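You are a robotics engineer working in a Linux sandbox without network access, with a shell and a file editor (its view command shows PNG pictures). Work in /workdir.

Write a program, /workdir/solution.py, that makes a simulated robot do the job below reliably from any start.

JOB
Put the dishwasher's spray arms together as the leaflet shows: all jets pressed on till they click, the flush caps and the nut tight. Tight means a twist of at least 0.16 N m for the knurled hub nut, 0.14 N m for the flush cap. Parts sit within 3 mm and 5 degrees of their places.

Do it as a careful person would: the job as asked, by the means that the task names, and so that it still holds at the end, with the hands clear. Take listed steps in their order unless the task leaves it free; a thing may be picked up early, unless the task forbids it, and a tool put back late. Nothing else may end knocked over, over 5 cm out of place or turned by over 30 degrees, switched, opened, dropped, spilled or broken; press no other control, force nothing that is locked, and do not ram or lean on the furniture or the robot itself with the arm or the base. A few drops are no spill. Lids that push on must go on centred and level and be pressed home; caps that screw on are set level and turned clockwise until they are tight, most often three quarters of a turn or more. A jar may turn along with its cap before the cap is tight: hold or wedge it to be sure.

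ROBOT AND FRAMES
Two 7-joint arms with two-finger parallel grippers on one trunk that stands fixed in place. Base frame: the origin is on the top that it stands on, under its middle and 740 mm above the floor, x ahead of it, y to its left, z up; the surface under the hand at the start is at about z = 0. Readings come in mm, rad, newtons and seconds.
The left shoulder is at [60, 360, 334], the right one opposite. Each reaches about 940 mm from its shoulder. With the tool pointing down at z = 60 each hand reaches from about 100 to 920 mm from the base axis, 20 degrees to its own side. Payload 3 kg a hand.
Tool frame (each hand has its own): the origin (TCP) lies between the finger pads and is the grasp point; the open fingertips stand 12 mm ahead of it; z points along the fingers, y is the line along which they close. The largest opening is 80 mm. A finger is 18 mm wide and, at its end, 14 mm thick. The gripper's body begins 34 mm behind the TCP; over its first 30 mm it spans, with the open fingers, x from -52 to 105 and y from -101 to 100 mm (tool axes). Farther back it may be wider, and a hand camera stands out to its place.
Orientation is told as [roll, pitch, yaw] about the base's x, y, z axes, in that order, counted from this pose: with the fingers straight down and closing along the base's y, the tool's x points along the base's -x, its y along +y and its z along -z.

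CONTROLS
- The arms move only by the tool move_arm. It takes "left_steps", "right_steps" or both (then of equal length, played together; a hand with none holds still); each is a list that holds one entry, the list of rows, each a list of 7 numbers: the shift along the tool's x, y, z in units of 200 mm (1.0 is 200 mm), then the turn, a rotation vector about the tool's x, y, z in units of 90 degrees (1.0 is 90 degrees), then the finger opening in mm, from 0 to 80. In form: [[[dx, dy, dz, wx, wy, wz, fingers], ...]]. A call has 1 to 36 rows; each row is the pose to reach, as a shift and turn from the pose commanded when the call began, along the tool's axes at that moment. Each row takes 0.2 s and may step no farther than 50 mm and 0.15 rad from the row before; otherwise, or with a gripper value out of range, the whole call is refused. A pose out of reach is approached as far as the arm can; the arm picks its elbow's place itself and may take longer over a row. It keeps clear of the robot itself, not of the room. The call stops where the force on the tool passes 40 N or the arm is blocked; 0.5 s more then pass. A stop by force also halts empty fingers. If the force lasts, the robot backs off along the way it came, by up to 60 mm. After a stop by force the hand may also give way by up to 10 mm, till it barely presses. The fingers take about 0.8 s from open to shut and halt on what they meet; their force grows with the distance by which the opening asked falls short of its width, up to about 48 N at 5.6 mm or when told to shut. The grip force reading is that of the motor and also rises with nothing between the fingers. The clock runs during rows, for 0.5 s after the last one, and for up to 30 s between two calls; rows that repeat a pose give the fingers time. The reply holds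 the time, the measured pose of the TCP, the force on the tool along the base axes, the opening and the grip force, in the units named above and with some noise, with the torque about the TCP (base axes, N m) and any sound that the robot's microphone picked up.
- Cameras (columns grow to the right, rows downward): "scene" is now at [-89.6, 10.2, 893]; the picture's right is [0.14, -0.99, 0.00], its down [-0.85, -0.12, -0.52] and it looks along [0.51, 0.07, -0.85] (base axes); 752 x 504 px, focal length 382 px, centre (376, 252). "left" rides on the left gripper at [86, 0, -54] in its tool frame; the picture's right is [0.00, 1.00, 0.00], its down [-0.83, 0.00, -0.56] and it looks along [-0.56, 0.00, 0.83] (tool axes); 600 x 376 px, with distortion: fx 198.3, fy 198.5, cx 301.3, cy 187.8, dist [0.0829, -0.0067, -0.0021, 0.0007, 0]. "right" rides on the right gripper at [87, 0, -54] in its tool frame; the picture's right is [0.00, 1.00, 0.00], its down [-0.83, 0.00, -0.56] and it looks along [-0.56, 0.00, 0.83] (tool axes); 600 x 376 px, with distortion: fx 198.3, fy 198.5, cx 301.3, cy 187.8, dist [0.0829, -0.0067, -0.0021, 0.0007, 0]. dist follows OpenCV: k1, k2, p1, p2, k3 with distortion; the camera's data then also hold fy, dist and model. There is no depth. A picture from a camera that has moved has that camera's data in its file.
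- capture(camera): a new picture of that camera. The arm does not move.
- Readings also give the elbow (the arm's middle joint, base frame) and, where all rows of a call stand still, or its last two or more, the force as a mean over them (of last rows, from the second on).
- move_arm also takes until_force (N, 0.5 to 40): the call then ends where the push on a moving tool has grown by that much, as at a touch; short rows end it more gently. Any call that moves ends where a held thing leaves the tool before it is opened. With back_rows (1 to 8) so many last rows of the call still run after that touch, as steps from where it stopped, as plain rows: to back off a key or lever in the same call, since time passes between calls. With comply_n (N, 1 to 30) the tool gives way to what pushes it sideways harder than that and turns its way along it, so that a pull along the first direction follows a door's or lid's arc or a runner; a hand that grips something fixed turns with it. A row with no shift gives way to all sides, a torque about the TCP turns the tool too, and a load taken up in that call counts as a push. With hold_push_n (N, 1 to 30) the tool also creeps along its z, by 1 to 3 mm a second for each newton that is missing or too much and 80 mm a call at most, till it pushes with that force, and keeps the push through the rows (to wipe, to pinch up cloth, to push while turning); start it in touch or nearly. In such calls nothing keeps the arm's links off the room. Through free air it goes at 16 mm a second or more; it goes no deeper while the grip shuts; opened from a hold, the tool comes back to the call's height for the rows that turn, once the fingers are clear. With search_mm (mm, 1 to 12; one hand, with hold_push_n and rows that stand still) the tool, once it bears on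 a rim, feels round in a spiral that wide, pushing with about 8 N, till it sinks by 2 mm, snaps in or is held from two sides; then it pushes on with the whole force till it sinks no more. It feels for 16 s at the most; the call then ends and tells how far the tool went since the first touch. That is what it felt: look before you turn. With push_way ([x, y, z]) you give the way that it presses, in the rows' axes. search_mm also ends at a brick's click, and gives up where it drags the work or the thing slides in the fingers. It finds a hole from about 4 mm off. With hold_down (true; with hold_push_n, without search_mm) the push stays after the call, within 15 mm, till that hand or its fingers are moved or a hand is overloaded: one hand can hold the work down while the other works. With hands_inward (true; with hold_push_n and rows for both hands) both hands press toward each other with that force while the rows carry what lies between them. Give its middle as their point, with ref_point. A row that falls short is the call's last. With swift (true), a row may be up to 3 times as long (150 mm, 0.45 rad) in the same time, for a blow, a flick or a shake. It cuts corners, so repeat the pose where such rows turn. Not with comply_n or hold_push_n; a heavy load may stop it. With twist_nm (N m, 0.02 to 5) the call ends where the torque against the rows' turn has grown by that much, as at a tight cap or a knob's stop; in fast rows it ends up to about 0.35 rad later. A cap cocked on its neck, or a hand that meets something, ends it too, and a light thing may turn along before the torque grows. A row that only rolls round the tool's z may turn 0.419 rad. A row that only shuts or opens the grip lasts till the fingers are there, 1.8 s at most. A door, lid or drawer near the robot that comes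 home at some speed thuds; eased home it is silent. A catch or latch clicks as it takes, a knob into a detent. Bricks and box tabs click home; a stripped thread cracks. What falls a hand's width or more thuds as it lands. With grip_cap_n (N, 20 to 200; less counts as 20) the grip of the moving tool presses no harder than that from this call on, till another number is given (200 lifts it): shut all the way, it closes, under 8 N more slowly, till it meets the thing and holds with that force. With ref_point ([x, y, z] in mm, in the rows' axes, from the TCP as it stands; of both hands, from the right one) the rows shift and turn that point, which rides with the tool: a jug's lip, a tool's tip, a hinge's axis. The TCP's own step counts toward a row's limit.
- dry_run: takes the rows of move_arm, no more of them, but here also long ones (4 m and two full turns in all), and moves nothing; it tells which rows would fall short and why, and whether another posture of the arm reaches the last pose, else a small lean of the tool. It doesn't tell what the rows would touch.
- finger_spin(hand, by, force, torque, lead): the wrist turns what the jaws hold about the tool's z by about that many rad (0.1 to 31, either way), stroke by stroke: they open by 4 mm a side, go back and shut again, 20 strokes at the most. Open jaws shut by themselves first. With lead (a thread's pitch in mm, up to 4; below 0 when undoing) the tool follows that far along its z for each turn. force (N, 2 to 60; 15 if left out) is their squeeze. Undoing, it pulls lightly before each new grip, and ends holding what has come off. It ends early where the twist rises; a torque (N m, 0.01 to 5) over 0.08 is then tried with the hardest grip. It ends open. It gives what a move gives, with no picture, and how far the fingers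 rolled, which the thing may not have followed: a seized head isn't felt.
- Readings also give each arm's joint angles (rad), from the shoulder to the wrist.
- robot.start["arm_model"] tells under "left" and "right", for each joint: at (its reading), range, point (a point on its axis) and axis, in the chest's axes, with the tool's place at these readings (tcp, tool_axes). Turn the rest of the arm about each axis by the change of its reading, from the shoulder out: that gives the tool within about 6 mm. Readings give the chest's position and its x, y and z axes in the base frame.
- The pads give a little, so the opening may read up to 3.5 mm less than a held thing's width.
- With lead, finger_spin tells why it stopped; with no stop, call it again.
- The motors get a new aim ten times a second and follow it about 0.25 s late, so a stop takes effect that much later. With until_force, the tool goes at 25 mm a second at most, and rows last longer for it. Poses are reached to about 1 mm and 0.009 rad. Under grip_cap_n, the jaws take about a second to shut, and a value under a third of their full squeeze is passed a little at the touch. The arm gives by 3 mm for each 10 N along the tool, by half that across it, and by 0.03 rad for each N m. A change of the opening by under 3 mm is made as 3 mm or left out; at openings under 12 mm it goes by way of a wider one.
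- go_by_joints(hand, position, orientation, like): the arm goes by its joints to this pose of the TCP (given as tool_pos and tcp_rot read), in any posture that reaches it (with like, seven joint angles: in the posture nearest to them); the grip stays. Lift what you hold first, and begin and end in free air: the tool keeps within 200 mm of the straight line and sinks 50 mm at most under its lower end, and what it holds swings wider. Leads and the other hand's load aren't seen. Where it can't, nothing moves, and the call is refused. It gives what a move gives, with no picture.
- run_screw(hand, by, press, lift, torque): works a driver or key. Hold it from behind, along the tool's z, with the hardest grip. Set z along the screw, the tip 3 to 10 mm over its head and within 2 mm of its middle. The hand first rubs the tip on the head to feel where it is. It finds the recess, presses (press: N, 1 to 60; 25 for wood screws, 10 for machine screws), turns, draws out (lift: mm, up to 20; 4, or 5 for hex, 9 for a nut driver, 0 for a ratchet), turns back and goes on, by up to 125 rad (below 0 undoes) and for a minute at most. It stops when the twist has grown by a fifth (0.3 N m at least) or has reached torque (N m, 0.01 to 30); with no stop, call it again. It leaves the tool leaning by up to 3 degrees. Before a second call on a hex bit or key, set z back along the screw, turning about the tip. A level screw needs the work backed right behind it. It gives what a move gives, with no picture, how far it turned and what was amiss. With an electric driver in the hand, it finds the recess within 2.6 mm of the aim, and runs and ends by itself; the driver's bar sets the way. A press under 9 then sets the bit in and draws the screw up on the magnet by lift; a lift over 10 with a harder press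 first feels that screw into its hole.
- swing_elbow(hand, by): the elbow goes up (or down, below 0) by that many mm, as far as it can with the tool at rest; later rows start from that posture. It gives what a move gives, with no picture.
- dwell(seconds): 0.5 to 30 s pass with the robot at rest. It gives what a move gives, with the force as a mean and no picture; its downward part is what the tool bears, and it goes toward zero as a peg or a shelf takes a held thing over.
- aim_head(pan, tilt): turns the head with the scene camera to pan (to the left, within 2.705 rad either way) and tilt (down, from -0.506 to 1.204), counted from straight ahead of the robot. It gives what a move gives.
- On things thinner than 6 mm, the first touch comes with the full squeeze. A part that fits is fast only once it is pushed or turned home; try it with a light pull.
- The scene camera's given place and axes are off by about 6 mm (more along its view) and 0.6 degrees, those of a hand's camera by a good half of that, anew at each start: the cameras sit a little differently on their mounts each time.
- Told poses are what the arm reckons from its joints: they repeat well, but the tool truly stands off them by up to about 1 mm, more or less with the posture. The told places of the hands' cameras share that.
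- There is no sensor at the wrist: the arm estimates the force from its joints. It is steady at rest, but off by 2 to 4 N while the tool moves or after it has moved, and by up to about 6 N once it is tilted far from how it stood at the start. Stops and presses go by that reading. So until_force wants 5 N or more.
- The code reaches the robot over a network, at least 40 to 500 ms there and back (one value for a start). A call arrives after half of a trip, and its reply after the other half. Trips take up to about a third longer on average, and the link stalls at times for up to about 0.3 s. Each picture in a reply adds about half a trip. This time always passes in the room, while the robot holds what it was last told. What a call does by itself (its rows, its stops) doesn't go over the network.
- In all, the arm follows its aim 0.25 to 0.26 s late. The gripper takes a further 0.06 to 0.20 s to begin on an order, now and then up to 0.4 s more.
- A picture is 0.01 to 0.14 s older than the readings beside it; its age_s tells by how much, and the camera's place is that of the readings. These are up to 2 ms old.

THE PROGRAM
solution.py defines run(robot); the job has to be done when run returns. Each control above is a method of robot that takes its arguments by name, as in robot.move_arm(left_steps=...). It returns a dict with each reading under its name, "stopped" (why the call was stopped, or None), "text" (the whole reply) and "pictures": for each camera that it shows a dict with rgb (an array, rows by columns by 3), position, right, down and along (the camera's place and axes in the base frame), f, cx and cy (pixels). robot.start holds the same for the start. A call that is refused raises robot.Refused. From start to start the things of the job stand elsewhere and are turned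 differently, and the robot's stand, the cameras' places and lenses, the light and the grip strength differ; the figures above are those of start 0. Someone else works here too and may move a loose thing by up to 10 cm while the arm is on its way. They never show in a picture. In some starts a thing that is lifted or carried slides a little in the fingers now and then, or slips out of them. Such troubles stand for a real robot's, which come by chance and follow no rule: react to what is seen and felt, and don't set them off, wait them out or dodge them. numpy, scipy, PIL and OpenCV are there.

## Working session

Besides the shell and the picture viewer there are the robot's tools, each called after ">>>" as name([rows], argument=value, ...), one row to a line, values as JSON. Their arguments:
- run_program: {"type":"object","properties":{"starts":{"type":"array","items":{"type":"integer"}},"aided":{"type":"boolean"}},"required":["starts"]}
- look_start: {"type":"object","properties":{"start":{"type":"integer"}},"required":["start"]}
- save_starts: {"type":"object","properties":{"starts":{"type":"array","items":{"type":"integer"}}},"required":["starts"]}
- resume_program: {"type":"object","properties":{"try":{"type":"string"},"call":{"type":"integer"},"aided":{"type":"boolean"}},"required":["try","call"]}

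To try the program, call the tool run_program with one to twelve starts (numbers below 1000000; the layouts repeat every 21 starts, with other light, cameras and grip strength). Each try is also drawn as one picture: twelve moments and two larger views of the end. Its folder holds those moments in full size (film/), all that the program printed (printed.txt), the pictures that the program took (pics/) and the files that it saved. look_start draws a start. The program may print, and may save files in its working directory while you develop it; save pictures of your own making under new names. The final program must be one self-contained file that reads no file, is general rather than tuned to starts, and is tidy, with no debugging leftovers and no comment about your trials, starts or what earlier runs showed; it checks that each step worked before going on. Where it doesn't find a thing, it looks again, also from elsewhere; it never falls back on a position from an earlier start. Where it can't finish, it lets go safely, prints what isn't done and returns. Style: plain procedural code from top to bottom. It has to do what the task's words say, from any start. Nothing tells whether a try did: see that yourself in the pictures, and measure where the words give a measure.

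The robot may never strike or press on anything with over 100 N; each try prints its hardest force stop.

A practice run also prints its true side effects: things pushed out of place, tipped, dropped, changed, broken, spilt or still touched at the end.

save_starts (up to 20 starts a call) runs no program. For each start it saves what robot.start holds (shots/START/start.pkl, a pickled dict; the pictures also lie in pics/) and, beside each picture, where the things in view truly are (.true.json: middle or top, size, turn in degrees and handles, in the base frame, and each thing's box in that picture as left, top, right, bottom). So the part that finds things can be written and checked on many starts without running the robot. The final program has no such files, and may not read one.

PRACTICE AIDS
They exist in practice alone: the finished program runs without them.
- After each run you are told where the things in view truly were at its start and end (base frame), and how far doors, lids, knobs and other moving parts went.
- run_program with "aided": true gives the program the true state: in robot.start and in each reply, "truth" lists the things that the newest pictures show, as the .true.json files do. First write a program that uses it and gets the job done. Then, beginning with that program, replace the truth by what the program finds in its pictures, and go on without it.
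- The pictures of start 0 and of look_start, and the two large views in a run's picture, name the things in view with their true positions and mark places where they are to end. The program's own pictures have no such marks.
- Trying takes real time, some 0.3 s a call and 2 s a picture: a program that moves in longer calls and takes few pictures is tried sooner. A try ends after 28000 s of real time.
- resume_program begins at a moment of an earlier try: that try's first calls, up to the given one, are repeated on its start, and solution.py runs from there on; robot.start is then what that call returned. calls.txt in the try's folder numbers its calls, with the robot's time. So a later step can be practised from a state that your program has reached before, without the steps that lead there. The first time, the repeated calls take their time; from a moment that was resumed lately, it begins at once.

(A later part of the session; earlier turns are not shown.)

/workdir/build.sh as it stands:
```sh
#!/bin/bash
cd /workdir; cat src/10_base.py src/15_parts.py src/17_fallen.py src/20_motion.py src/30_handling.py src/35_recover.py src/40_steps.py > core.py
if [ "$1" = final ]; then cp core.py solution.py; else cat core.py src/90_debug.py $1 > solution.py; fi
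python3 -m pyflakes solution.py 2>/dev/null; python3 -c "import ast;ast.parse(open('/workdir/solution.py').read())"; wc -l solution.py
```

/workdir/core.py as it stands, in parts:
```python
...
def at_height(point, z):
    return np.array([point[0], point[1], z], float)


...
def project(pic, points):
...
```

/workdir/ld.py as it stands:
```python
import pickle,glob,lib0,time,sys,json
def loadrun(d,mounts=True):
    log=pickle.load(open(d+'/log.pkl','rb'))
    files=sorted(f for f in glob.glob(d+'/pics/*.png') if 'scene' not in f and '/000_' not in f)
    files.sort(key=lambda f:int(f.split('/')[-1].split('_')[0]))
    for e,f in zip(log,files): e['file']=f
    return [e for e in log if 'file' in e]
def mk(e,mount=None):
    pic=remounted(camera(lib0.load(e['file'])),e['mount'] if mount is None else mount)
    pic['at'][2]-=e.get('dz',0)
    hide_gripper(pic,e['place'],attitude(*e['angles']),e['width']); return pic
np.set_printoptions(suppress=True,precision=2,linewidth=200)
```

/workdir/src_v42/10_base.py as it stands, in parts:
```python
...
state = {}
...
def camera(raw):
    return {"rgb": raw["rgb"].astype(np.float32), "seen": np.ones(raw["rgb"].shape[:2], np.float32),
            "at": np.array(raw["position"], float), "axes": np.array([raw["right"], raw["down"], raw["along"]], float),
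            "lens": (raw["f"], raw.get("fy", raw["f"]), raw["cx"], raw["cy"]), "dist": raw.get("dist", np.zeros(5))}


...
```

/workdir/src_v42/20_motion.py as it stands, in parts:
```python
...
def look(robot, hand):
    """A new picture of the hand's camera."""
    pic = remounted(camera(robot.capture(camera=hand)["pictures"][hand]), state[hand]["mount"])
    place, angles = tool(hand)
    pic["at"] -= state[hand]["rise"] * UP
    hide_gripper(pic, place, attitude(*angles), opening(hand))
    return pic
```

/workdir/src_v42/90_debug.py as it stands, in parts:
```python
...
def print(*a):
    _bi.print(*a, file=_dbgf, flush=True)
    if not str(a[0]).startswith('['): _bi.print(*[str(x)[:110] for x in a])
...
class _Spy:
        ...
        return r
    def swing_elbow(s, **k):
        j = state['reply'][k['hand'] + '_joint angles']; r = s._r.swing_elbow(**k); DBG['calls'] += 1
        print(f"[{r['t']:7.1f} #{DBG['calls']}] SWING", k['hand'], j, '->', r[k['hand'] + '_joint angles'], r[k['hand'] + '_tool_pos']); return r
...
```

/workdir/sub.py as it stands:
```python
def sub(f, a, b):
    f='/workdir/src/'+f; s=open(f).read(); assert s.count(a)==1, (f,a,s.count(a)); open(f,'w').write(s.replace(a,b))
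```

```bash
cd /workdir && python3 - <<'EOF'
from sub import sub
sub('20_motion.py','''    """A new picture of the hand's camera."""
''','''    """A new picture of the hand's camera, taken once the arm has come to rest."""
    state["reply"] = robot.dwell(seconds=0.5)
''')
sub('90_debug.py','''    def swing_elbow(s, **k):''','''    def dwell(s, **k):
        r = s._r.dwell(**k); DBG['calls'] += 1; return r
    def swing_elbow(s, **k):''')
EOF
cat inject.py; ./ev.sh runs/042_start122 runs/042_start118; grep -n "===== put on the rinse arm" runs/042_start122/dbg.txt runs/042_start118/dbg.txt
```

```text
# ---- practice only: lets parts fall while they are carried
_mv = _Spy.move_arm
INJ = {'rng': None, 'load': None, 'at': None, 'done': set()}
def _inject(s, **k):
    if INJ['rng'] is None: INJ['rng'] = np.random.default_rng(int(abs(s.start['left_tool_pos'][0]) * 10) + SEED)
    rng = INJ['rng']
    if state['reply']['t'] > 3300: raise RuntimeError('practice time is up')
    for h in HANDS:
        load = state[h]['load']
        if load and h + '_steps' in k and set(k) <= {h + '_steps', 'until_force'}:
            if INJ['load'] is not load:
                INJ['load'] = load
                INJ['at'] = int(rng.choice(WHEN)) if DBG['step'] not in INJ['done'] and rng.random() < CHANCE.get(load['kind'], 0.3) else None
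                INJ['done'].add(DBG['step'])
            if INJ['at'] is not None:
                INJ['at'] -= 1
                if INJ['at'] < 0 or 'until_force' in k:
                    INJ['at'] = None
                    rows = [list(r) for r in k[h + '_steps'][0]][:26]
                    j = int(rng.integers(len(rows)))
                    if 'until_force' in k: j = j * 2 // 3; rows = rows[:j + 1]
                    n = len(rows)
                    rows += [list(rows[-1]) for _ in range(9)]
                    for r in rows[j:j + 3]: r[6] = PARTS[load['kind']]['width'] + 10
                    print(_t(), 'INJECT', load['kind'], 'row', j, 'of', n, 'from', tool(h)[0], 'descent' if 'until_force' in k else '')
                    k = {h + '_steps': [rows]}
    return _mv(s, **k)
_Spy.move_arm = _inject
SEED = 4
WHEN = [0, 0, 1, 1, 99]
CHANCE = {"blue jet": 0.04, "white jet": 0.15, "red jet": 0.15, "flush cap": 0.1, "hub seal": 0.15, "washer": 0.15, "hub nut": 0.15, "rinse arm": 1.0}
=== runs/042_start122
      1 put on the left flush cap: the flush cap is no longer where it was seen
      1 put on the left flush cap: the flush cap slipped out of the fingers
      1 put on the rinse arm: the rinse arm slipped out of the fingers
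      1 put on the rinse arm: it is not in its place
      1 put on the rinse arm: the rinse arm does not go on
      1 while clearing the hands: the rinse arm slipped out of the fingers
      1 put on the rinse arm: its top is 9.8 mm off the height it should have
      1 put on the rinse arm: its top is 9.5 mm off the height it should have
      1 put on the rinse arm: its top is 9.7 mm off the height it should have
      1 put on the rinse arm: its top is 9.6 mm off the height it should have
      1 put on the rinse arm: its top is 9.7 mm off the height it should have
      1 put on the rinse arm: its top is 9.8 mm off the height it should have
      1 put on the rinse arm: its top is 9.6 mm off the height it should have
      1 Not done: put on the rinse arm; put on the washer; put on the hub nut; tighten the hub nut; press on the white jet at -72 mm; press on the white jet at 72 mm; press on the red jet at 124 mm;
=== runs/042_start118
      1 press on the blue jet at 70 mm: the grip missed the blue jet
      1 put on the hub seal: the hub seal does not go on
      1 put on the rinse arm: the rinse arm slipped out of the fingers
      1 put on the rinse arm: it is not in its place
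      8 put on the rinse arm: the grip missed the rinse arm
      1 Not done: put on the rinse arm; put on the washer; put on the hub nut; tighten the hub nut; press on the white jet at -72 mm; press on the white jet at 72 mm; press on the red jet at 124 mm;
runs/042_start122/dbg.txt:243:[  644.2 #508] ===== put on the rinse arm (cpu 28)
runs/042_start118/dbg.txt:276:[  961.2 #601] ===== put on the rinse arm (cpu 44)
```

```bash
cd /workdir && awk '/===== put on the rinse arm/{f=1} f' runs/042_start122/dbg.txt | cut -c1-230 | head -70
```

```text
[  644.2 #508] ===== put on the rinse arm (cpu 28)
[  651.2 #514] closer rinse arm [ 462.16 -186.14    0.  ] tri [ 460.66 -186.09    1.95] 0.34
[  654.7 #515] lower  right [ 462.16 -186.14   36.4 ] [-0.06  0.    0.  ] -> -0.40 p=[ 461.5 -186.    36. ] F=[-0.6, 0.0, 0.7] Tz=0.01 w=47.7 gf=0.1
[  659.6 #520] lower  right [ 462.16 -186.14   20.9 ] [-0.06  0.    0.  ] -> -0.90 p=[ 462.4 -186.3   20. ] F=[-1.8, 0.0, -0.1] Tz=0.03 w=47.7 gf=0.2
[  661.0 #521] fingers  right 0 -> None p=[ 462.6 -186.3   20.1] F=[-2.0, 0.1, 0.7] Tz=-0.05 w=39.7 gf=42.1
[  661.0 #521] grasp  right rinse arm [ 462.16 -186.14    0.  ] [ 462.16 -186.14   20.9 ] [-0.06  0.    0.  ] -> True 
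[  661.0 #521] take  right rinse arm -> right 
[  662.4 #522] INJECT rinse arm row 2 of 9 from [ 462.3 -186.3  110.3] 
put on the rinse arm: the rinse arm slipped out of the fingers
[  674.6 #526] locate_arm  right 0 -> ({..},{..}) arm=[490.9 115.2] 90.6
put on the rinse arm: it is not in its place
[  681.2 #529] spot_rinse_arm {..} [490.93  95.23 110.  ] -> None 
[  686.4 #531] spot_rinse_arm {..} [490.93  95.23 110.  ] -> None 
[  691.4 #533] spot_rinse_arm {..} [490.93 155.23 110.  ] -> None 
[  696.5 #535] spot_rinse_arm {..} [490.93 155.23 110.  ] -> None 
[  701.8 #537] spot_rinse_arm {..} [490.93  35.23 110.  ] -> None 
[  707.0 #539] spot_rinse_arm {..} [490.93  35.23 110.  ] -> ([464.94 -86.52  54.  ],[0.97 0.04 0.23]) 
[  708.5 #541] spot_rinse_arm {..} [490.93  35.23 110.  ] -> ([465.24 -86.44  53.82],[0.97 0.04 0.23]) 
[  708.5 #541] find_rinse_arm  right rinse arm -> ([464.94 -86.52  54.  ],[0.97 0.04 0.23]) 
[  717.9 #543] lower  right [523.36 -84.31  60.93] [0.04 0.   0.  ] -> 0.47 p=[522.7 -84.6  61.4] F=[-1.0, 0.6, 0.3] Tz=0.1 w=48.0 gf=0.0
[  719.0 #544] fingers  right 0 -> None p=[522.8 -84.4  61.3] F=[-1.6, 2.2, 0.1] Tz=0.06 w=19.7 gf=42.0
[  719.0 #544] grasp  right rinse arm [523.36 -84.31  46.53] [523.36 -84.31  60.93] [0.04 0.   0.  ] -> True 
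[  728.5 #547] lower  right [360.48 105.23  29.27] [1.57 0.   0.  ] -> 0.13 p=[360.3 105.3  29.4] F=[-0.5, 2.0, 0.6] Tz=-0.14 w=19.8 gf=42.6
[  730.3 #548] lower  right [360.48 105.23  17.77] [1.57 0.   0.  ] -> 0.13 p=[360.7 105.2  17.9] F=[-0.9, 1.8, 1.3] Tz=-0.14 w=19.8 gf=42.5
[  731.3 #549] fingers  right 27.80 -> None p=[360.6 105.4  17.2] F=[-1.6, 1.5, 0.4] Tz=-0.04 w=27.8 gf=0.0
[  741.2 #560] closer rinse arm [360.29  48.24   0.  ] tri [360.46  48.1   -0.47] 0.43
[  744.7 #561] lower  right [360.29  48.24  36.4 ] [-1.57  0.    0.  ] -> -0.10 p=[360.   48.8  36.3] F=[-0.3, -0.5, 1.4] Tz=-0.06 w=47.8 gf=0.0
[  749.5 #566] lower  right [360.29  48.24  20.9 ] [-1.57  0.    0.  ] -> 0.10 p=[360.5  47.6  21. ] F=[-2.0, 0.4, 1.5] Tz=-0.02 w=47.8 gf=0.1
[  751.0 #567] fingers  right 0 -> None p=[360.5  47.7  21.1] F=[-1.9, 0.4, 1.5] Tz=0.03 w=39.7 gf=42.6
[  751.0 #567] grasp  right rinse arm [360.29  48.24   0.  ] [360.29  48.24  20.9 ] [-1.57  0.    0.  ] -> True 
[  751.0 #567] take  right rinse arm -> right 
[  755.7 #570] HELD rinse arm true-assumed [ 0.5  0.  -7.9] tilt 1
[  755.7 #570] locate_arm  right 0 -> ({..},{..}) arm=[490.6 115.3] 90.6
[  755.7 #570] check_load {..} right -> None 
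[  758.4 #571] lower  right [491.19 115.27  73.6 ] [0.01 0.   0.  ] -> 0.10 p=[490.7 115.6  73.7] F=[-0.8, -0.3, -0.6] Tz=-0.05 w=39.2 gf=41.1
[  761.4 #576] HELD rinse arm true-assumed [ 1.1 -0.2 -6.2] tilt 0
[  765.0 #578] lower  right [491.19 115.27  53.1 ] [0.01 0.   0.  ] -> 9.60 p=[491.5 115.2  62.7] F=[-2.0, -0.9, -0.3] Tz=0.05 w=39.2 gf=40.4
[  782.0 #579] EVENT {'text': ['the right tool went since the first touch: [-2.5, 2.7, -6.7]']} [489.1, 117.8, 55.4] [-4.6, -2.9, 5.7] 39.4
[  783.0 #580] lower  right [489.1 117.8  53.1] [0.01 0.   0.  ] -> 2.20 p=[489.2 117.7  55.3] F=[-5.0, -2.5, 10.8] Tz=-0.43 w=39.4 gf=41.0
put on the rinse arm: the rinse arm does not go on
[  784.0 #581] EVENT {'stopped': 'stopped in row 2 (right hand): the held thing left the tool; the commanded pose is now the measured one'} [489.7, 118.1, 104.5] [-1.6, -0.3, 0.6] 15.4
while clearing the hands: the rinse arm slipped out of the fingers
[  785.2 #582] fingers  right 23.40 -> None p=[489.7 118.2 104.5] F=[-1.7, -0.2, 0.5] Tz=-0.07 w=23.2 gf=0.2
[  791.8 #585] JOINTS right [0.792, -0.733, -0.862, 2.862, -0.689, 0.941, 0.538] -> [-0.042, -0.527, 0.075, 2.911, 0.051, 0.756, -0.012] [385.1, -352.7, 219.9] None
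[  794.8 #587] locate_arm  right 0 -> ({..},{..}) arm=[488.  117.2] 88.9
[  799.5 #589] lower  right [487.96 117.16  66.4 ] [0. 0. 0.] -> 3.80 p=[488.6 116.7  70.2] F=[-0.4, 1.0, 1.1] Tz=-0.2 w=23.4 gf=0.1
[  800.9 #590] lower  right [487.96 117.16  56.4 ] [0. 0. 0.] -> 13.80 p=[488.6 116.7  70.2] F=[-0.1, 0.8, 2.5] Tz=-0.08 w=23.4 gf=0.2
[  800.9 #590] feel_top  right [487.96 117.16  48.  ] 22 -> 9.80 p=[488.6 116.7  70.2] F=[-0.1, 0.8, 2.5] Tz=-0.08 w=23.4 gf=0.2
put on the rinse arm: its top is 9.8 mm off the height it should have
[  809.1 #595] locate_arm  right 0 -> ({..},{..}) arm=[488.3 117.2] 88.9
[  813.5 #597] lower  right [488.27 117.18  66.4 ] [0. 0. 0.] -> 4.00 p=[488.2 117.7  70.4] F=[-0.4, 1.5, 0.2] Tz=-0.03 w=23.2 gf=0.0
[  815.0 #598] lower  right [488.27 117.18  56.4 ] [0. 0. 0.] -> 13.50 p=[488.4 117.6  69.9] F=[-1.2, 1.9, 0.7] Tz=0.05 w=23.2 gf=0.1
[  815.0 #598] feel_top  right [488.27 117.18  48.  ] 22 -> 9.50 p=[488.4 117.6  69.9] F=[-1.2, 1.9, 0.7] Tz=0.05 w=23.2 gf=0.1
put on the rinse arm: its top is 9.5 mm off the height it should have
[  822.6 #602] locate_arm  right 0 -> ({..},{..}) arm=[488.5 117. ] 88.9
[  826.9 #604] lower  right [488.47 117.02  66.4 ] [0. 0. 0.] -> 3.70 p=[488.5 117.4  70.1] F=[-0.4, 1.1, 0.6] Tz=0.03 w=23.2 gf=0.1
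[  828.2 #605] lower  right [488.47 117.02  56.4 ] [0. 0. 0.] -> 13.70 p=[488.5 117.4  70.1] F=[-0.2, 0.9, 0.4] Tz=-0.05 w=23.2 gf=0.0
[  828.2 #605] feel_top  right [488.47 117.02  48.  ] 22 -> 9.70 p=[488.5 117.4  70.1] F=[-0.2, 0.9, 0.4] Tz=-0.05 w=23.2 gf=0.0
put on the rinse arm: its top is 9.7 mm off the height it should have
[  838.0 #609] locate_arm  right 0 -> ({..},{..}) arm=[488.7 117.1] 88.9
[  842.3 #611] lower  right [488.65 117.12  66.4 ] [0. 0. 0.] -> 3.70 p=[488.8 117.1  70.1] F=[-0.9, 1.1, 1.0] Tz=-0.04 w=23.2 gf=0.0
[  843.6 #612] lower  right [488.65 117.12  56.4 ] [0. 0. 0.] -> 13.60 p=[488.8 117.2  70. ] F=[0.0, 1.2, 1.6] Tz=-0.05 w=23.2 gf=0.0
[  843.6 #612] feel_top  right [488.65 117.12  48.  ] 22 -> 9.60 p=[488.8 117.2  70. ] F=[0.0, 1.2, 1.6] Tz=-0.05 w=23.2 gf=0.0
put on the rinse arm: its top is 9.6 mm off the height it should have
[  852.6 #617] locate_arm  right 0 -> ({..},{..}) arm=[488.7 117.8] 88.9
[  857.1 #619] lower  right [488.7  117.81  66.4 ] [0. 0. 0.] -> 3.70 p=[489.6 117.7  70.1] F=[0.5, 1.2, 1.6] Tz=0.0 w=23.4 gf=0.2
[  858.5 #620] lower  right [488.7  117.81  56.4 ] [0. 0. 0.] -> 13.70 p=[489.7 117.8  70.1] F=[0.0, 0.7, 1.1] Tz=0.02 w=23.4 gf=0.5
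[  858.5 #620] feel_top  right [488.7  117.81  48.  ] 22 -> 9.70 p=[489.7 117.8  70.1] F=[0.0, 0.7, 1.1] Tz=0.02 w=23.4 gf=0.5
put on the rinse arm: its top is 9.7 mm off the height it should have
[  866.9 #624] locate_arm  right 0 -> ({..},{..}) arm=[488.6 117.6] 88.9
```

View /workdir/runs/042_start122/film.png

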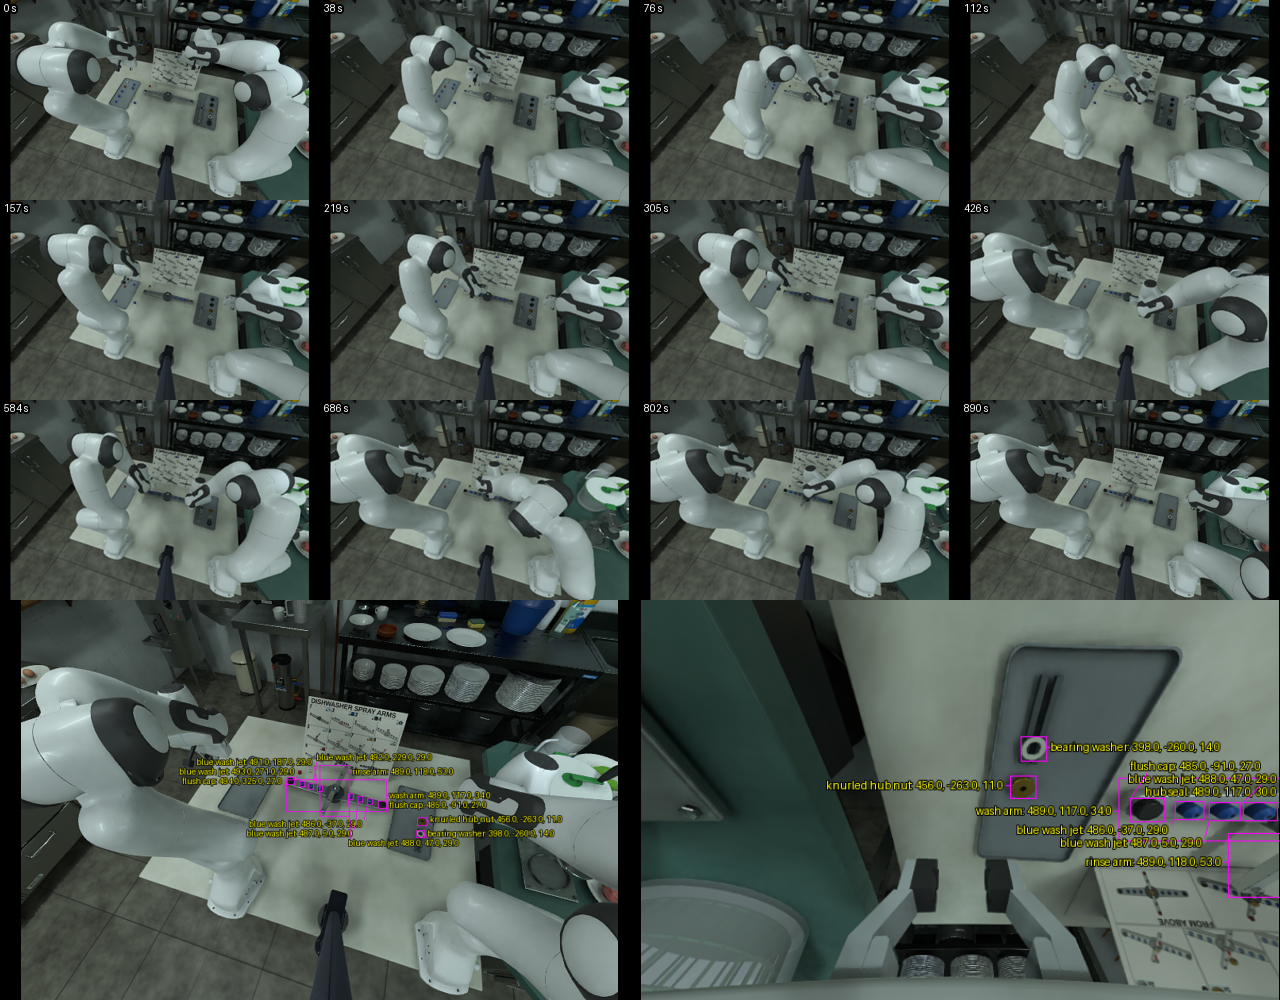

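```bash
cd /workdir && cat > /tmp/v122.py <<'EOF'
exec(open('core.py').read()); exec(open('ld.py').read())
log=loadrun('runs/042_start122')
ims=[]
for e in log:
    if e['call'] in (526,570,576,587,595):
        print(e['call'],e['file'],e['place'],[ (t['name'],t['centre'],t.get('tilt'),t.get('turn'),t.get('foot_top_z')) for t in e['truth'] if t['name'] in('rinse arm','hub seal','wash arm')])
        pic=mk(e)
        uv=project(pic,at_height(e['arm'],40)).astype(int)
        im=pic['rgb'][max(0,uv[1]-90):uv[1]+90,uv[0]-100:uv[0]+100]
        im=np.clip(im*1.6,0,255).astype(np.uint8)
        ims.append(cv2.resize(im,(600,540),interpolation=cv2.INTER_CUBIC))
ims=ims[:4]
cv2.imwrite('v/a.png',np.vstack([np.hstack(ims[:2]),np.hstack(ims[2:4])])[...,::-1])
EOF
python3 /tmp/v122.py
```

```text
526 runs/042_start122/pics/576_right.png [488.9 115.3 107.3] [('wash arm', [491.0, 115.0, 34.0], 0, None, [0.0, 68.0]), ('hub seal', [491.0, 115.0, 30.0], 0, None, [28.0, 32.0]), ('rinse arm', [467.0, -86.0, 43.0], 14, None, [-1.0, 87.0])]
570 runs/042_start122/pics/622_right.png [491. 115. 110.] [('wash arm', [491.0, 115.0, 34.0], 0, None, [0.0, 68.0]), ('hub seal', [491.0, 115.0, 30.0], 0, None, [28.0, 32.0]), ('rinse arm', [491.0, 115.0, 95.0], 1, None, [81.0, 108.0])]
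576 runs/042_start122/pics/629_right.png [490.4 115.2  73.3] [('wash arm', [491.0, 115.0, 34.0], 0, None, [0.0, 68.0]), ('hub seal', [491.0, 115.0, 30.0], 0, None, [28.0, 32.0]), ('rinse arm', [491.0, 115.0, 58.0], 0, None, [46.0, 70.0])]
587 runs/042_start122/pics/640_right.png [489.1 116.2 112. ] [('wash arm', [489.0, 117.0, 34.0], 0, None, [0.0, 68.0]), ('hub seal', [489.0, 117.0, 30.0], 0, None, [28.0, 32.0]), ('rinse arm', [489.0, 117.0, 53.0], 0, None, [42.0, 65.0])]
595 runs/042_start122/pics/649_right.png [490.2 117.1 109.2] [('wash arm', [489.0, 117.0, 34.0], 0, None, [0.0, 68.0]), ('hub seal', [489.0, 117.0, 30.0], 0, None, [28.0, 32.0]), ('rinse arm', [489.0, 117.0, 53.0], 0, None, [42.0, 65.0])]
```

View /workdir/v/a.png

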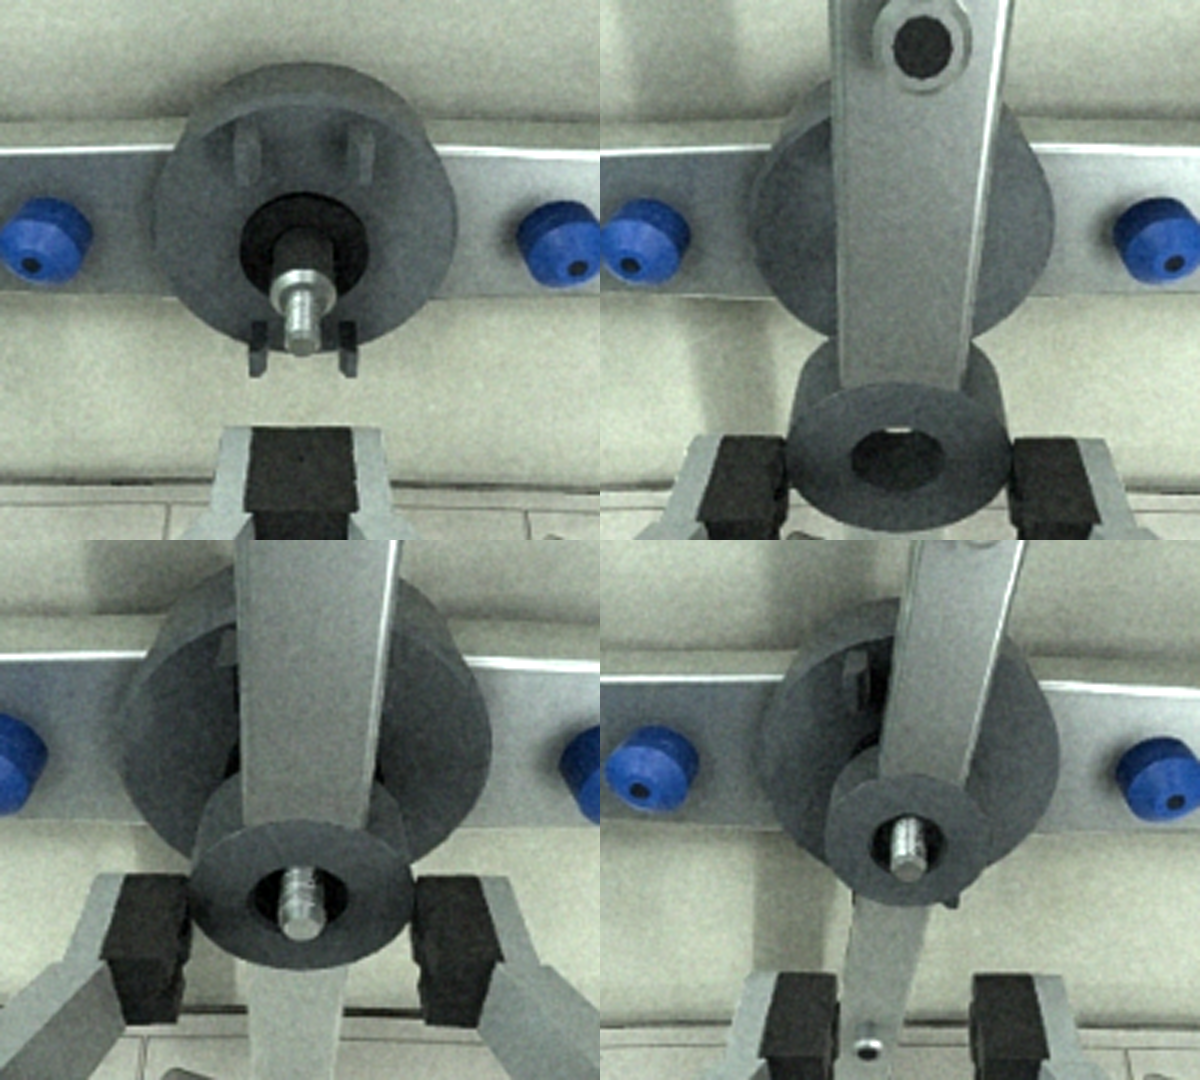

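```bash
cd /workdir && grep -h "its top is" runs/*/dbg.txt | sed -E 's/[0-9]+\.[0-9] mm/X/' | sort | uniq -c; grep -l "its top is" runs/*/dbg.txt; awk '/===== put on the rinse arm/{f=1} f' runs/042_start118/dbg.txt | cut -c1-230 | head -70; tail -30 runs/042_start118/printed.txt
```

```text
      7 put on the rinse arm: its top is X off the height it should have
runs/042_start122/dbg.txt
[  961.2 #601] ===== put on the rinse arm (cpu 44)
[  971.8 #610] closer rinse arm [ 488.35 -292.62    4.  ] tri [ 487.92 -292.59    4.47] 0.17
[  975.7 #611] lower  right [ 488.35 -292.62   40.4 ] [0.02 0.   0.  ] -> -0.90 p=[ 488.5 -292.5   39.5] F=[1.0, -0.6, 2.5] Tz=0.12 w=48.0 gf=0.1
[  977.6 #612] lower  right [ 488.35 -292.62   24.9 ] [0.02 0.   0.  ] -> 0.60 p=[ 488.1 -292.6   25.5] F=[-0.2, 0.9, 2.7] Tz=0.11 w=48.0 gf=0.1
[  979.5 #613] fingers  right 0 -> None p=[ 488.  -292.6   25.6] F=[0.2, 1.2, 3.1] Tz=0.13 w=39.6 gf=33.0
[  979.5 #613] grasp  right rinse arm [ 488.35 -292.62    4.  ] [ 488.35 -292.62   24.9 ] [0.02 0.   0.  ] -> True 
[  979.5 #613] take  right rinse arm -> right 
[  981.0 #614] INJECT rinse arm row 1 of 9 from [ 488.  -292.8  109.7] 
put on the rinse arm: the rinse arm slipped out of the fingers
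[  992.7 #618] locate_arm  right 0 -> ({..},{..}) arm=[431.1   7.2] 88.6
put on the rinse arm: it is not in its place
[ 1001.4 #621] spot_rinse_arm {..} [431.11 -12.85 110.  ] -> None 
[ 1007.5 #623] spot_rinse_arm {..} [431.11 -12.85 110.  ] -> None 
[ 1012.8 #625] spot_rinse_arm {..} [431.11  47.15 110.  ] -> None 
[ 1018.1 #627] spot_rinse_arm {..} [431.11  47.15 110.  ] -> None 
[ 1023.4 #629] spot_rinse_arm {..} [431.11 -72.85 110.  ] -> None 
[ 1028.7 #631] spot_rinse_arm {..} [431.11 -72.85 110.  ] -> None 
[ 1034.0 #633] spot_rinse_arm {..} [ 431.11 -132.85  110.  ] -> None 
[ 1039.6 #635] spot_rinse_arm {..} [ 431.11 -132.85  110.  ] -> None 
[ 1045.1 #637] spot_rinse_arm {..} [ 431.11 -192.85  110.  ] -> ([ 476.65 -227.42   23.21],[ 1.   0.1 -0. ]) 
[ 1047.2 #639] spot_rinse_arm {..} [ 431.11 -192.85  110.  ] -> ([ 476.52 -227.32   23.61],[1.  0.1 0. ]) 
[ 1047.2 #639] find_rinse_arm  right rinse arm -> ([ 476.65 -227.42   23.21],[ 1.   0.1 -0. ]) 
[ 1059.4 #642] lower  right [ 416.94 -233.31   16.65] [0.1 0.  0. ] -> 30.05 p=[ 416.7 -233.3   46.7] F=[-1.3, -0.2, 1.3] Tz=0.03 w=47.6 gf=0.4
[ 1060.5 #643] grasp  right rinse arm [ 416.94 -233.31    2.25] [ 416.94 -233.31   16.65] [0.1 0.  0. ] -> False 
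[ 1071.4 #646] lower  right [ 377.13 -237.23   16.68] [0.1 0.  0. ] -> 0.22 p=[ 377.3 -236.9   16.9] F=[-0.8, 0.0, 1.6] Tz=0.07 w=47.6 gf=0.1
[ 1077.2 #647] fingers  right 0 -> None p=[ 377.2 -237.2   16.9] F=[0.1, 0.4, -1.0] Tz=-0.06 w=26.0 gf=32.7
[ 1077.2 #647] grasp  right rinse arm [ 377.13 -237.23    2.28] [ 377.13 -237.23   16.68] [0.1 0.  0. ] -> True 
[ 1082.8 #649] SWING right [-0.25, -0.515, 1.251, 2.559, 0.649, 0.867, 2.073] -> [-0.248, -0.513, 1.25, 2.559, 0.648, 0.866, 2.075] [300.4, -3.7, 219.2]
[ 1088.7 #651] lower  right [301.9   37.14  29.12] [-1.57  0.    0.  ] -> 0.88 p=[301.6  37.7  30. ] F=[-1.9, 0.5, 4.1] Tz=-0.04 w=19.6 gf=33.2
[ 1093.3 #654] lower  right [301.9   37.14  17.62] [-1.57  0.    0.  ] -> 8.78 p=[301.9  37.9  26.4] F=[-1.6, 0.5, 0.0] Tz=-0.02 w=19.6 gf=32.5
[ 1094.6 #655] fingers  right 27.60 -> None p=[301.9  37.9  26.3] F=[-1.5, 0.3, 0.2] Tz=-0.03 w=27.6 gf=0.0
[ 1102.8 #658] JOINTS right [-0.328, -0.333, 1.358, 2.461, 0.459, 0.808, 0.691] -> [0.948, -0.077, 0.075, 2.48, 0.012, 0.738, 1.016] [302.1, 37.8, 220.1] None
[ 1108.8 #664] closer rinse arm [299.37 -65.41   0.  ] tri [299.3  -65.33   0.02] 0.16
[ 1112.8 #665] lower  right [299.37 -65.41  36.4 ] [1.55 0.   0.  ] -> -0.20 p=[299.2 -65.3  36.2] F=[1.1, -0.9, 1.4] Tz=0.17 w=47.6 gf=0.0
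[ 1116.0 #667] lower  right [299.37 -65.41  20.9 ] [1.55 0.   0.  ] -> 11.50 p=[299.3 -65.   32.4] F=[-1.1, 2.0, 1.3] Tz=0.16 w=47.6 gf=0.0
[ 1117.0 #668] grasp  right rinse arm [299.37 -65.41   0.  ] [299.37 -65.41  20.9 ] [1.55 0.   0.  ] -> False 
put on the rinse arm: the grip missed the rinse arm
[ 1127.2 #672] spot_rinse_arm {..} [431.11 -72.85 110.  ] -> None 
[ 1133.0 #674] spot_rinse_arm {..} [431.11 -72.85 110.  ] -> ([ 339.92 -116.65   55.01],[0.45 0.8  0.4 ]) 
[ 1135.0 #676] spot_rinse_arm {..} [431.11 -72.85 110.  ] -> None 
[ 1140.4 #678] spot_rinse_arm {..} [431.11 -12.85 110.  ] -> None 
[ 1146.2 #680] spot_rinse_arm {..} [431.11 -12.85 110.  ] -> ([364.21 -63.09  41.65],[0.34 0.87 0.35]) 
[ 1148.3 #682] spot_rinse_arm {..} [431.11 -12.85 110.  ] -> None 
[ 1154.2 #684] spot_rinse_arm {..} [ 431.11 -132.85  110.  ] -> None 
[ 1160.0 #686] spot_rinse_arm {..} [ 431.11 -132.85  110.  ] -> None 
[ 1166.0 #688] spot_rinse_arm {..} [431.11  47.15 110.  ] -> None 
[ 1171.5 #690] spot_rinse_arm {..} [431.11  47.15 110.  ] -> None 
[ 1177.7 #692] spot_rinse_arm {..} [ 431.11 -192.85  110.  ] -> None 
[ 1183.4 #694] spot_rinse_arm {..} [ 431.11 -192.85  110.  ] -> None 
[ 1188.7 #696] spot_rinse_arm {..} [ 431.11 -252.85  110.  ] -> None 
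[ 1194.1 #698] spot_rinse_arm {..} [ 431.11 -252.85  110.  ] -> None 
[ 1199.6 #700] spot_rinse_arm {..} [ 431.11 -312.85  110.  ] -> None 
[ 1205.0 #702] spot_rinse_arm {..} [ 431.11 -312.85  110.  ] -> None 
[ 1210.6 #704] spot_rinse_arm {..} [ 431.11 -372.85  110.  ] -> None 
[ 1216.0 #706] spot_rinse_arm {..} [ 431.11 -372.85  110.  ] -> None 
[ 1216.0 #706] find_rinse_arm  right rinse arm -> (None,None) 
[ 1224.2 #712] closer rinse arm [299.17 -65.2    0.  ] tri [298.9  -65.26   0.44] 0.13
[ 1228.1 #713] lower  right [299.17 -65.2   36.4 ] [1.55 0.   0.  ] -> 0.50 p=[299.1 -64.7  36.9] F=[0.0, 0.3, 1.6] Tz=-0.02 w=47.6 gf=0.0
[ 1235.3 #719] lower  right [299.17 -65.2   20.9 ] [1.55 0.   0.  ] -> 11.40 p=[298.7 -65.6  32.3] F=[-0.5, 0.3, 1.7] Tz=-0.02 w=47.6 gf=0.0
[ 1236.3 #720] grasp  right rinse arm [299.17 -65.2    0.  ] [299.17 -65.2   20.9 ] [1.55 0.   0.  ] -> False 
put on the rinse arm: the grip missed the rinse arm
[ 1246.7 #724] spot_rinse_arm {..} [431.11 -72.85 110.  ] -> None 
[ 1252.3 #726] spot_rinse_arm {..} [431.11 -72.85 110.  ] -> None 
[ 1257.8 #728] spot_rinse_arm {..} [431.11 -12.85 110.  ] -> None 
[ 1263.6 #730] spot_rinse_arm {..} [431.11 -12.85 110.  ] -> None 
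[ 1269.3 #732] spot_rinse_arm {..} [ 431.11 -132.85  110.  ] -> None 
[ 1275.0 #734] spot_rinse_arm {..} [ 431.11 -132.85  110.  ] -> None 
[ 1280.9 #736] spot_rinse_arm {..} [431.11  47.15 110.  ] -> None 
[ 1286.6 #738] spot_rinse_arm {..} [431.11  47.15 110.  ] -> None 
[ 1292.7 #740] spot_rinse_arm {..} [ 431.11 -192.85  110.  ] -> None 
press on the blue jet at 70 mm: the grip missed the blue jet
put on the hub seal: the hub seal does not go on
put on the rinse arm: the rinse arm slipped out of the fingers
put on the rinse arm: it is not in its place
put on the rinse arm: the grip missed the rinse arm
put on the rinse arm: the grip missed the rinse arm
put on the rinse arm: the grip missed the rinse arm
put on the rinse arm: the grip missed the rinse arm
put on the rinse arm: the grip missed the rinse arm
put on the rinse arm: the grip missed the rinse arm
put on the rinse arm: the grip missed the rinse arm
put on the rinse arm: the grip missed the rinse arm
Not done: put on the rinse arm; put on the washer; put on the hub nut; tighten the hub nut; press on the white
```

View /workdir/runs/042_start118/film.png

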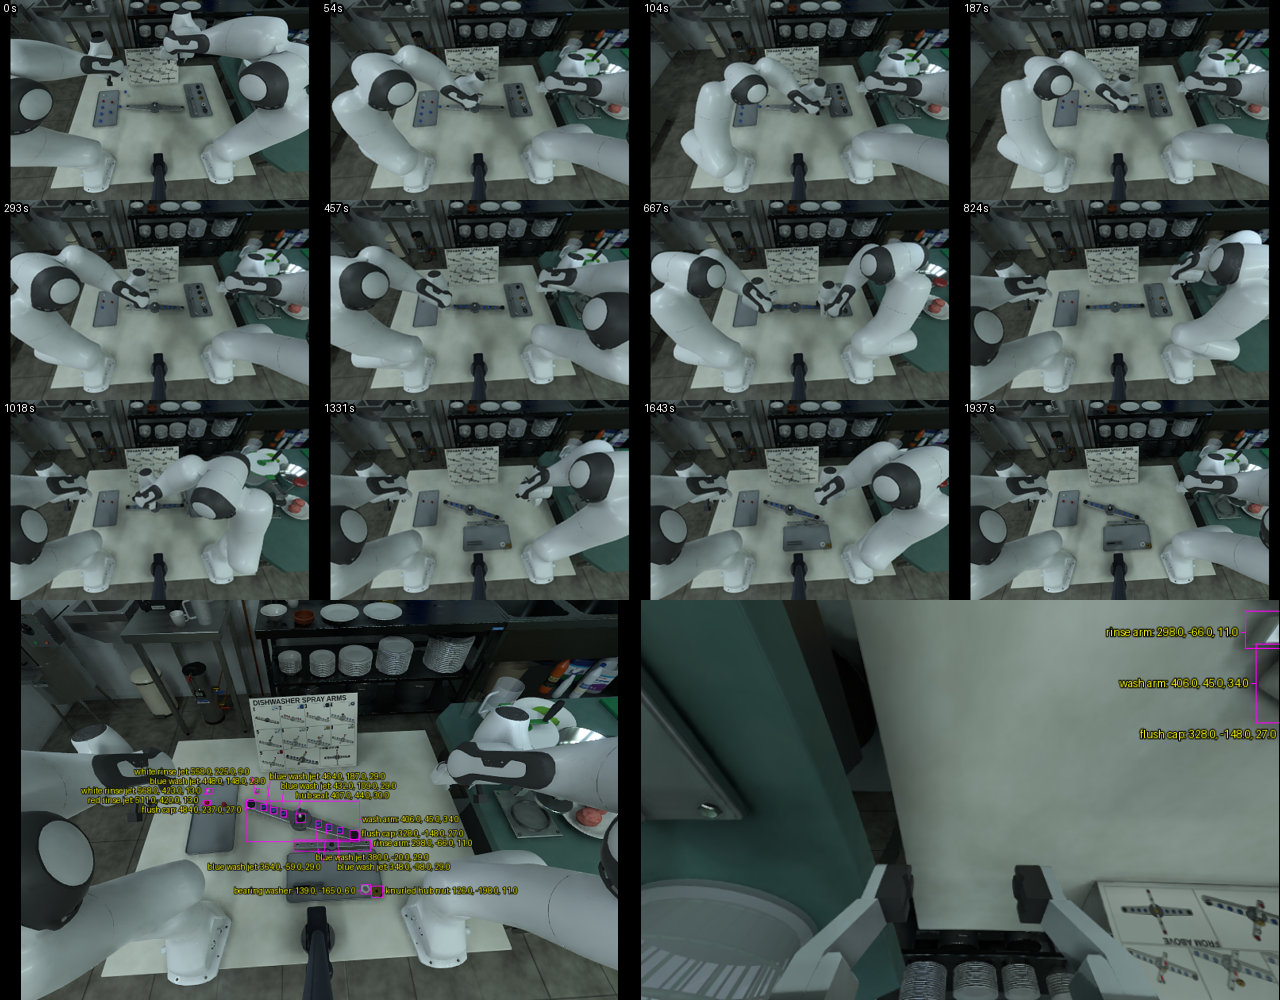

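```bash
cd /workdir && cat src/15_parts.py src/17_fallen.py
```

```text
# ---------------------------------------------------------------- finding parts

def tinted(rgb, kind):
    """An image in which parts of that kind stand out bright."""
    return np.log(rgb + 8) @ np.array(PARTS[kind]["tint"], np.float32)


def size_of(kind):
    """A part's radius and height."""
    return np.max(PARTS[kind]["rings"], axis=0)


def extent(kind, lengthwise):
    """How far a part reaches from its middle in a direction that has that share along its axis."""
    height = size_of(kind)[1]
    return np.max([(h - height / 2) * lengthwise + r * np.sqrt(1.0001 - lengthwise ** 2) for r, h in PARTS[kind]["rings"]], 0)


def colours(pic, points):
    """The smoothed colours at those of the points that are seen."""
    smooth = cv2.blur(pic["rgb"], (3, 3))
    found = np.array([sample(pic, smooth[..., k], points) for k in range(3)]).T
    return found[~np.isnan(found[:, 0])]


def greyish(colour):
    return np.ptp(np.log(np.median(colour, 0) + 8)) < 0.35


def jet_kind(pic, nozzle):
    """Which jet has its nozzle there, by the colour of its cone's near side; None if it is no jet."""
    facing = np.arctan2(*(pic["at"] - nozzle)[1::-1])
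    cone = colours(pic, nozzle - 4 * UP + 6.5 * np.array([unit(facing + turn) for turn in np.linspace(-1.2, 1.2, 12)]))
    if len(cone) < 6:
        return None
    for kind in ("blue jet", "red jet"):
        if np.median(tinted(cone, kind)) > 0.4:
            return kind
    even = np.percentile(cone.mean(1), 10) > 0.5 * cone.mean(1).max()
    return "white jet" if even and greyish(cone) and np.median(cone) > 0.55 * np.median(pic["rgb"][:200]) else None


def fit_ring(pic, kind, foot, reach=4.0):
    return outline(pic, foot, PARTS[kind]["rings"], tinted(pic["rgb"], kind), reach)


def is_ring(pic, kind, foot, share, swell):
    """Whether a fitted outline has that kind's size and colour. A cap must also be told from the seal."""
    radius, height = size_of(kind)
    top = foot + height * UP
    zones = [colours(pic, top + points) for points in (circle(11, 24), circle(radius + 4, 24), circle(5, 24))]
    if share < 0.5 or not -2.5 < swell < 1.5 or min(map(len, zones)) < 10:
        return False
    face, around, middle = (tinted(zone, kind) for zone in zones)
    contrast = np.median(face) - np.median(around)
    if kind == "flush cap":
        pierced = np.median(face) - np.percentile(middle, 8) > 0.15 * contrast
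        if pierced or fit_ring(pic, "hub seal", top - 4 * UP)[1] > share:
            return False
    return contrast > 0.15 and greyish(zones[0]) != (kind == "hub nut")


def sight(pic, kind, centre, half, headings=(0.0, np.pi / 2), known=False):
    """The upright parts of a kind within half of the centre, taken to stand at its height, as (x, y, z, heading).

    A part that is known to be there is not told from other kinds again.
    """
    radius, height = size_of(kind)
    if kind == "rinse arm":
        marks = [(s, centre[2] + RINSE_HEIGHT, BORE) for s in RINSE_NIPPLES] + [(0, centre[2] + height, 8.0)]
        rows = [match_row(pic, marks, np.r_[centre[:2], heading], np.max(half), 0.04) for heading in headings]
        return [np.insert(row[0], 2, centre[2]) for row in rows if row]
    if "jet" in kind:
        nozzles = find_bores(pic, centre, centre[2] + height, half, NOZZLE)
        return [np.r_[nozzle - height * UP, 0.0] for nozzle in nozzles if known or jet_kind(pic, nozzle) == kind]
    rgb, seen, places = top_view(pic, centre, centre[2] + height, np.add(half, radius + 8), 1.5)
    image = tinted(rgb, kind)
    face = [ring_mean(image, 1.5, PARTS[kind]["holes"][1] + 1.5, radius - 3, k) for k in range(8)]
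    around = [ring_mean(image, 1.5, radius + 2, radius + 6, k) for k in range(8)]
    score = (np.min(face, 0) - np.median(around, 0)) * seen
    fits = [max((fit_ring(pic, kind, top - height * UP + nudge) for nudge in np.r_[[LEVEL], circle(5, 4)]), key=lambda fit: fit[1])
            for top, _ in peaks(score, places, 0.08, radius / 1.5, 6)]
    return [np.r_[fit[0], 0.0] for fit in fits if (fit[1] > 0.5 if known else is_ring(pic, kind, *fit))]


def triangulate(kind, sightings):
    """The foot of a part seen as (picture, spot) from several places, and by how much the lines of sight miss it."""
    height = size_of(kind)[1]
    terms, sides = [], []
    for pic, spot in sightings:
        ray = spot[:3] + height * UP - pic["at"]
        slope, weight = ray[:2] / ray[2], 150 / np.linalg.norm(ray)
        terms.append(weight * np.c_[np.eye(2), -slope])
        sides.append(weight * (spot[:2] - slope * spot[2]))
    terms, sides = np.concatenate(terms), np.concatenate(sides)
    foot = np.linalg.lstsq(terms, sides, rcond=None)[0]
    return foot, np.abs(terms @ foot - sides).max()


# ---------------------------------------------------------------- finding parts that lie any way up

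def lumpiness(pic, kind, centre, z, half):
    """How much each place on the plane at z looks like a lone lump of that kind's size and tint; NaN where it is not seen well."""
    radius, step = np.hypot(*size_of(kind) * [1, 0.3]), 1.5
    rgb, seen, places = top_view(pic, centre, z, half, step)
    image = cv2.GaussianBlur(tinted(rgb, kind), (0, 0), 0.6)
    slope = np.gradient(image, axis=0) + 1j * np.gradient(image, axis=1)
    bend = (slope / (np.abs(slope) + 0.06)) ** 2
    curved = []
    for inner, outer in ((radius - 9, radius + 1), (radius + 5, radius + 12)):
        edges, real, imag = (ring_mean(layer, step, inner, outer) for layer in (np.abs(bend), bend.real, bend.imag))
        curved.append(np.sqrt(np.maximum(edges - np.hypot(real, imag), 0)))
    face, around = ([ring_mean(image, step, radius + inner, radius + outer, k) for k in range(8)] for inner, outer in ((-6, -2), (2, 7)))
    score = curved[0] - 0.7 * curved[1] + 0.6 * np.tanh(np.sort(face, 0)[2] - np.median(around, 0))
    return np.where(seen & (np.linalg.norm(places - pic["at"], axis=-1) < 1.8 * (pic["at"][2] - z)), score, np.nan), places


def lumps(pics, kind, centre, half, heights):
    """The places at those heights where the pictures agree on such a lump, with their scores, best first."""
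    found = []
    for z in heights:
        scores, places = zip(*(lumpiness(pic, kind, centre, z, half) for pic in pics))
        score = np.nansum(scores, 0) / (np.isfinite(scores).sum(0) + 0.3)
        found += peaks(score.astype(np.float32), places[0], 0.1, 8)
    found.sort(key=lambda lump: -lump[1])
    return [(place, score) for k, (place, score) in enumerate(found) if all(apart(place, better) > 12 for better, _ in found[:k])]


def edges_along(pic, tint, kind, middles, axes):
    """For each pose, how much of its outline has an edge just inside it, right on it, and just outside it."""
    rays, flat = spokes(middles - pic["at"], 32), circle(1, 32)
    reach = np.min(extent(kind, np.sum(rays * axes[:, None], -1))[:, None] / np.maximum(flat @ flat.T, 0.01), -1)
    profile = [sample(pic, tint, middles[:, None] + rays * (reach + beyond)[..., None]) for beyond in (-2.1, -0.7, 0.7, 2.1)]
    return np.tanh(np.abs(np.nan_to_num(np.diff(profile, axis=0))) / 0.15).mean(-1)


def likeness(pic, tint, light, kind, middles, axes):
    """How well each pose explains a picture: by sharp edges along the outline, and a dark hole in a plain face at the near end."""
    radius, height = size_of(kind)
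    ahead = normalised(middles - pic["at"])
    score = [-0.35, 1, -0.35] @ edges_along(pic, tint, kind, middles, axes)
    for end, hole in zip((-1, 1), PARTS[kind]["holes"]):
        radii = np.arange(abs(hole - 1.3), radius - 2.5 if end > 0 and "jet" not in kind else hole + 2, 2.6)
        profile = sample(pic, light, (middles + end * height / 2 * axes)[:, None] + radii[:, None, None, None] * spokes(axes, 12))
        steps = np.tanh(np.nan_to_num(np.diff(profile, axis=0)) / 0.3)
        face = min(hole, 6) / 10 * (steps[0].mean(-1) - 0.4) + 0.4 * np.sum(0.15 - np.abs(steps[1:]).mean(-1), 0)
        score += np.clip(-2 * end * np.sum(ahead * axes, 1), 0, 1) * face
    return score


def floor_under(places):
    """The height of the table under each place, or that of the wash arm's bar."""
    s, t = (abs((places - state["arm"]) @ unit(state["arm"][2] + turn)) for turn in (0, np.pi / 2))
    return BAR_TOP * ((s < 228) & (t < 14))


def fit_pose(pics, kind, guess):
    """The middle of a part near the guess and its axis from foot to top, or None if the pictures show no such part."""
    def poses(p):
        return p[:3].T, np.stack([np.sin(p[4]) * np.cos(p[3]), np.sin(p[4]) * np.sin(p[3]), np.cos(p[4])], -1)

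    def cost(p):
        middles, axes = poses(p)
        sunk = floor_under(middles) - (middles[:, 2] - extent(kind, -axes[:, 2]))
        return 0.1 * np.maximum(sunk - 1.5, 0) - np.mean([likeness(*view, kind, middles, axes) for view in views], 0)

    sign = -1 if kind == "hub seal" else 1
    views = [(pic, *(cv2.GaussianBlur(image, (0, 0), 0.7) for image in (tinted(pic["rgb"], kind), sign * np.log(pic["rgb"].max(2) + 8))))
             for pic in pics]
    bounds = [*zip(guess - [6, 6, 11], guess + [6, 6, 10]), (-np.pi, np.pi), (0, np.pi)]
    fit = differential_evolution(cost, bounds, strategy="rand1bin", maxiter=100, popsize=40, tol=0.003, mutation=(0.3, 0.8),
                                 recombination=0.9, seed=0, polish=False, updating="deferred", vectorized=True)
    middle, axis = poses(fit.x)
    outlined = np.mean([edges_along(pic, tint, kind, middle[None], axis[None])[1] for pic, tint, _ in views])
    body = np.concatenate([colours(pic, middle + circle(0.6 * size_of(kind)[0], 12)) for pic in pics])
    bottom = middle[2] - extent(kind, -axis[2])
    faint = 0.33 if kind == "white jet" and bottom < 7 else 0.49
    if outlined < (faint if PARTS[kind]["tint"] == BRIGHT else 0.7) or fit.fun > -0.28 or bottom > 30 or len(body) < 12:
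        return None
    if PARTS[kind]["tint"] == DARK and np.median(body) > 0.5 * np.median(pics[0]["rgb"][:200]):
        return None
    if abs(axis[2]) > 0.9:
        axis = np.sign(axis[2]) * UP
    hue = max(COLOURED, key=lambda name: np.median(tinted(body, name)))
    if (hue == kind and not greyish(body)) if kind in COLOURED else greyish(body):
        return middle, axis * (np.sign(axis[2]) if size_of(kind)[1] < 6 else 1)
    return None


def spot_rinse_arm(pic, centre):
    """The middle of the rinse arm's row of nipples and the way it runs, at any tilt; None unless all four bores are seen."""
    spots = [spot for spot in dark_spots(pic, centre, 45, 200, BORE) if not is_fitted(spot, pic)][:20]
    rays = [spot - pic["at"] for spot in sorted(spots, key=lambda spot: spot[0])]
    least, pose = 0.4, None
    for four in itertools.combinations([np.cross(np.eye(3), normalised(ray)) for ray in rays], 4):
        terms = np.concatenate([np.kron([1, s / 100], across) for across, s in zip(four, RINSE_NIPPLES)])
        fit = np.linalg.svd(terms)[2][-1]
        fit *= np.copysign(100 / np.linalg.norm(fit[3:]), -fit[2])
        miss = np.abs(terms @ fit).max()
        if miss < least and 18 < pic["at"][2] + fit[2] < 80 and abs(fit[5]) < 45:
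            least, pose = miss, (pic["at"] + fit[:3], fit[3:] / 100)
    return pose
```

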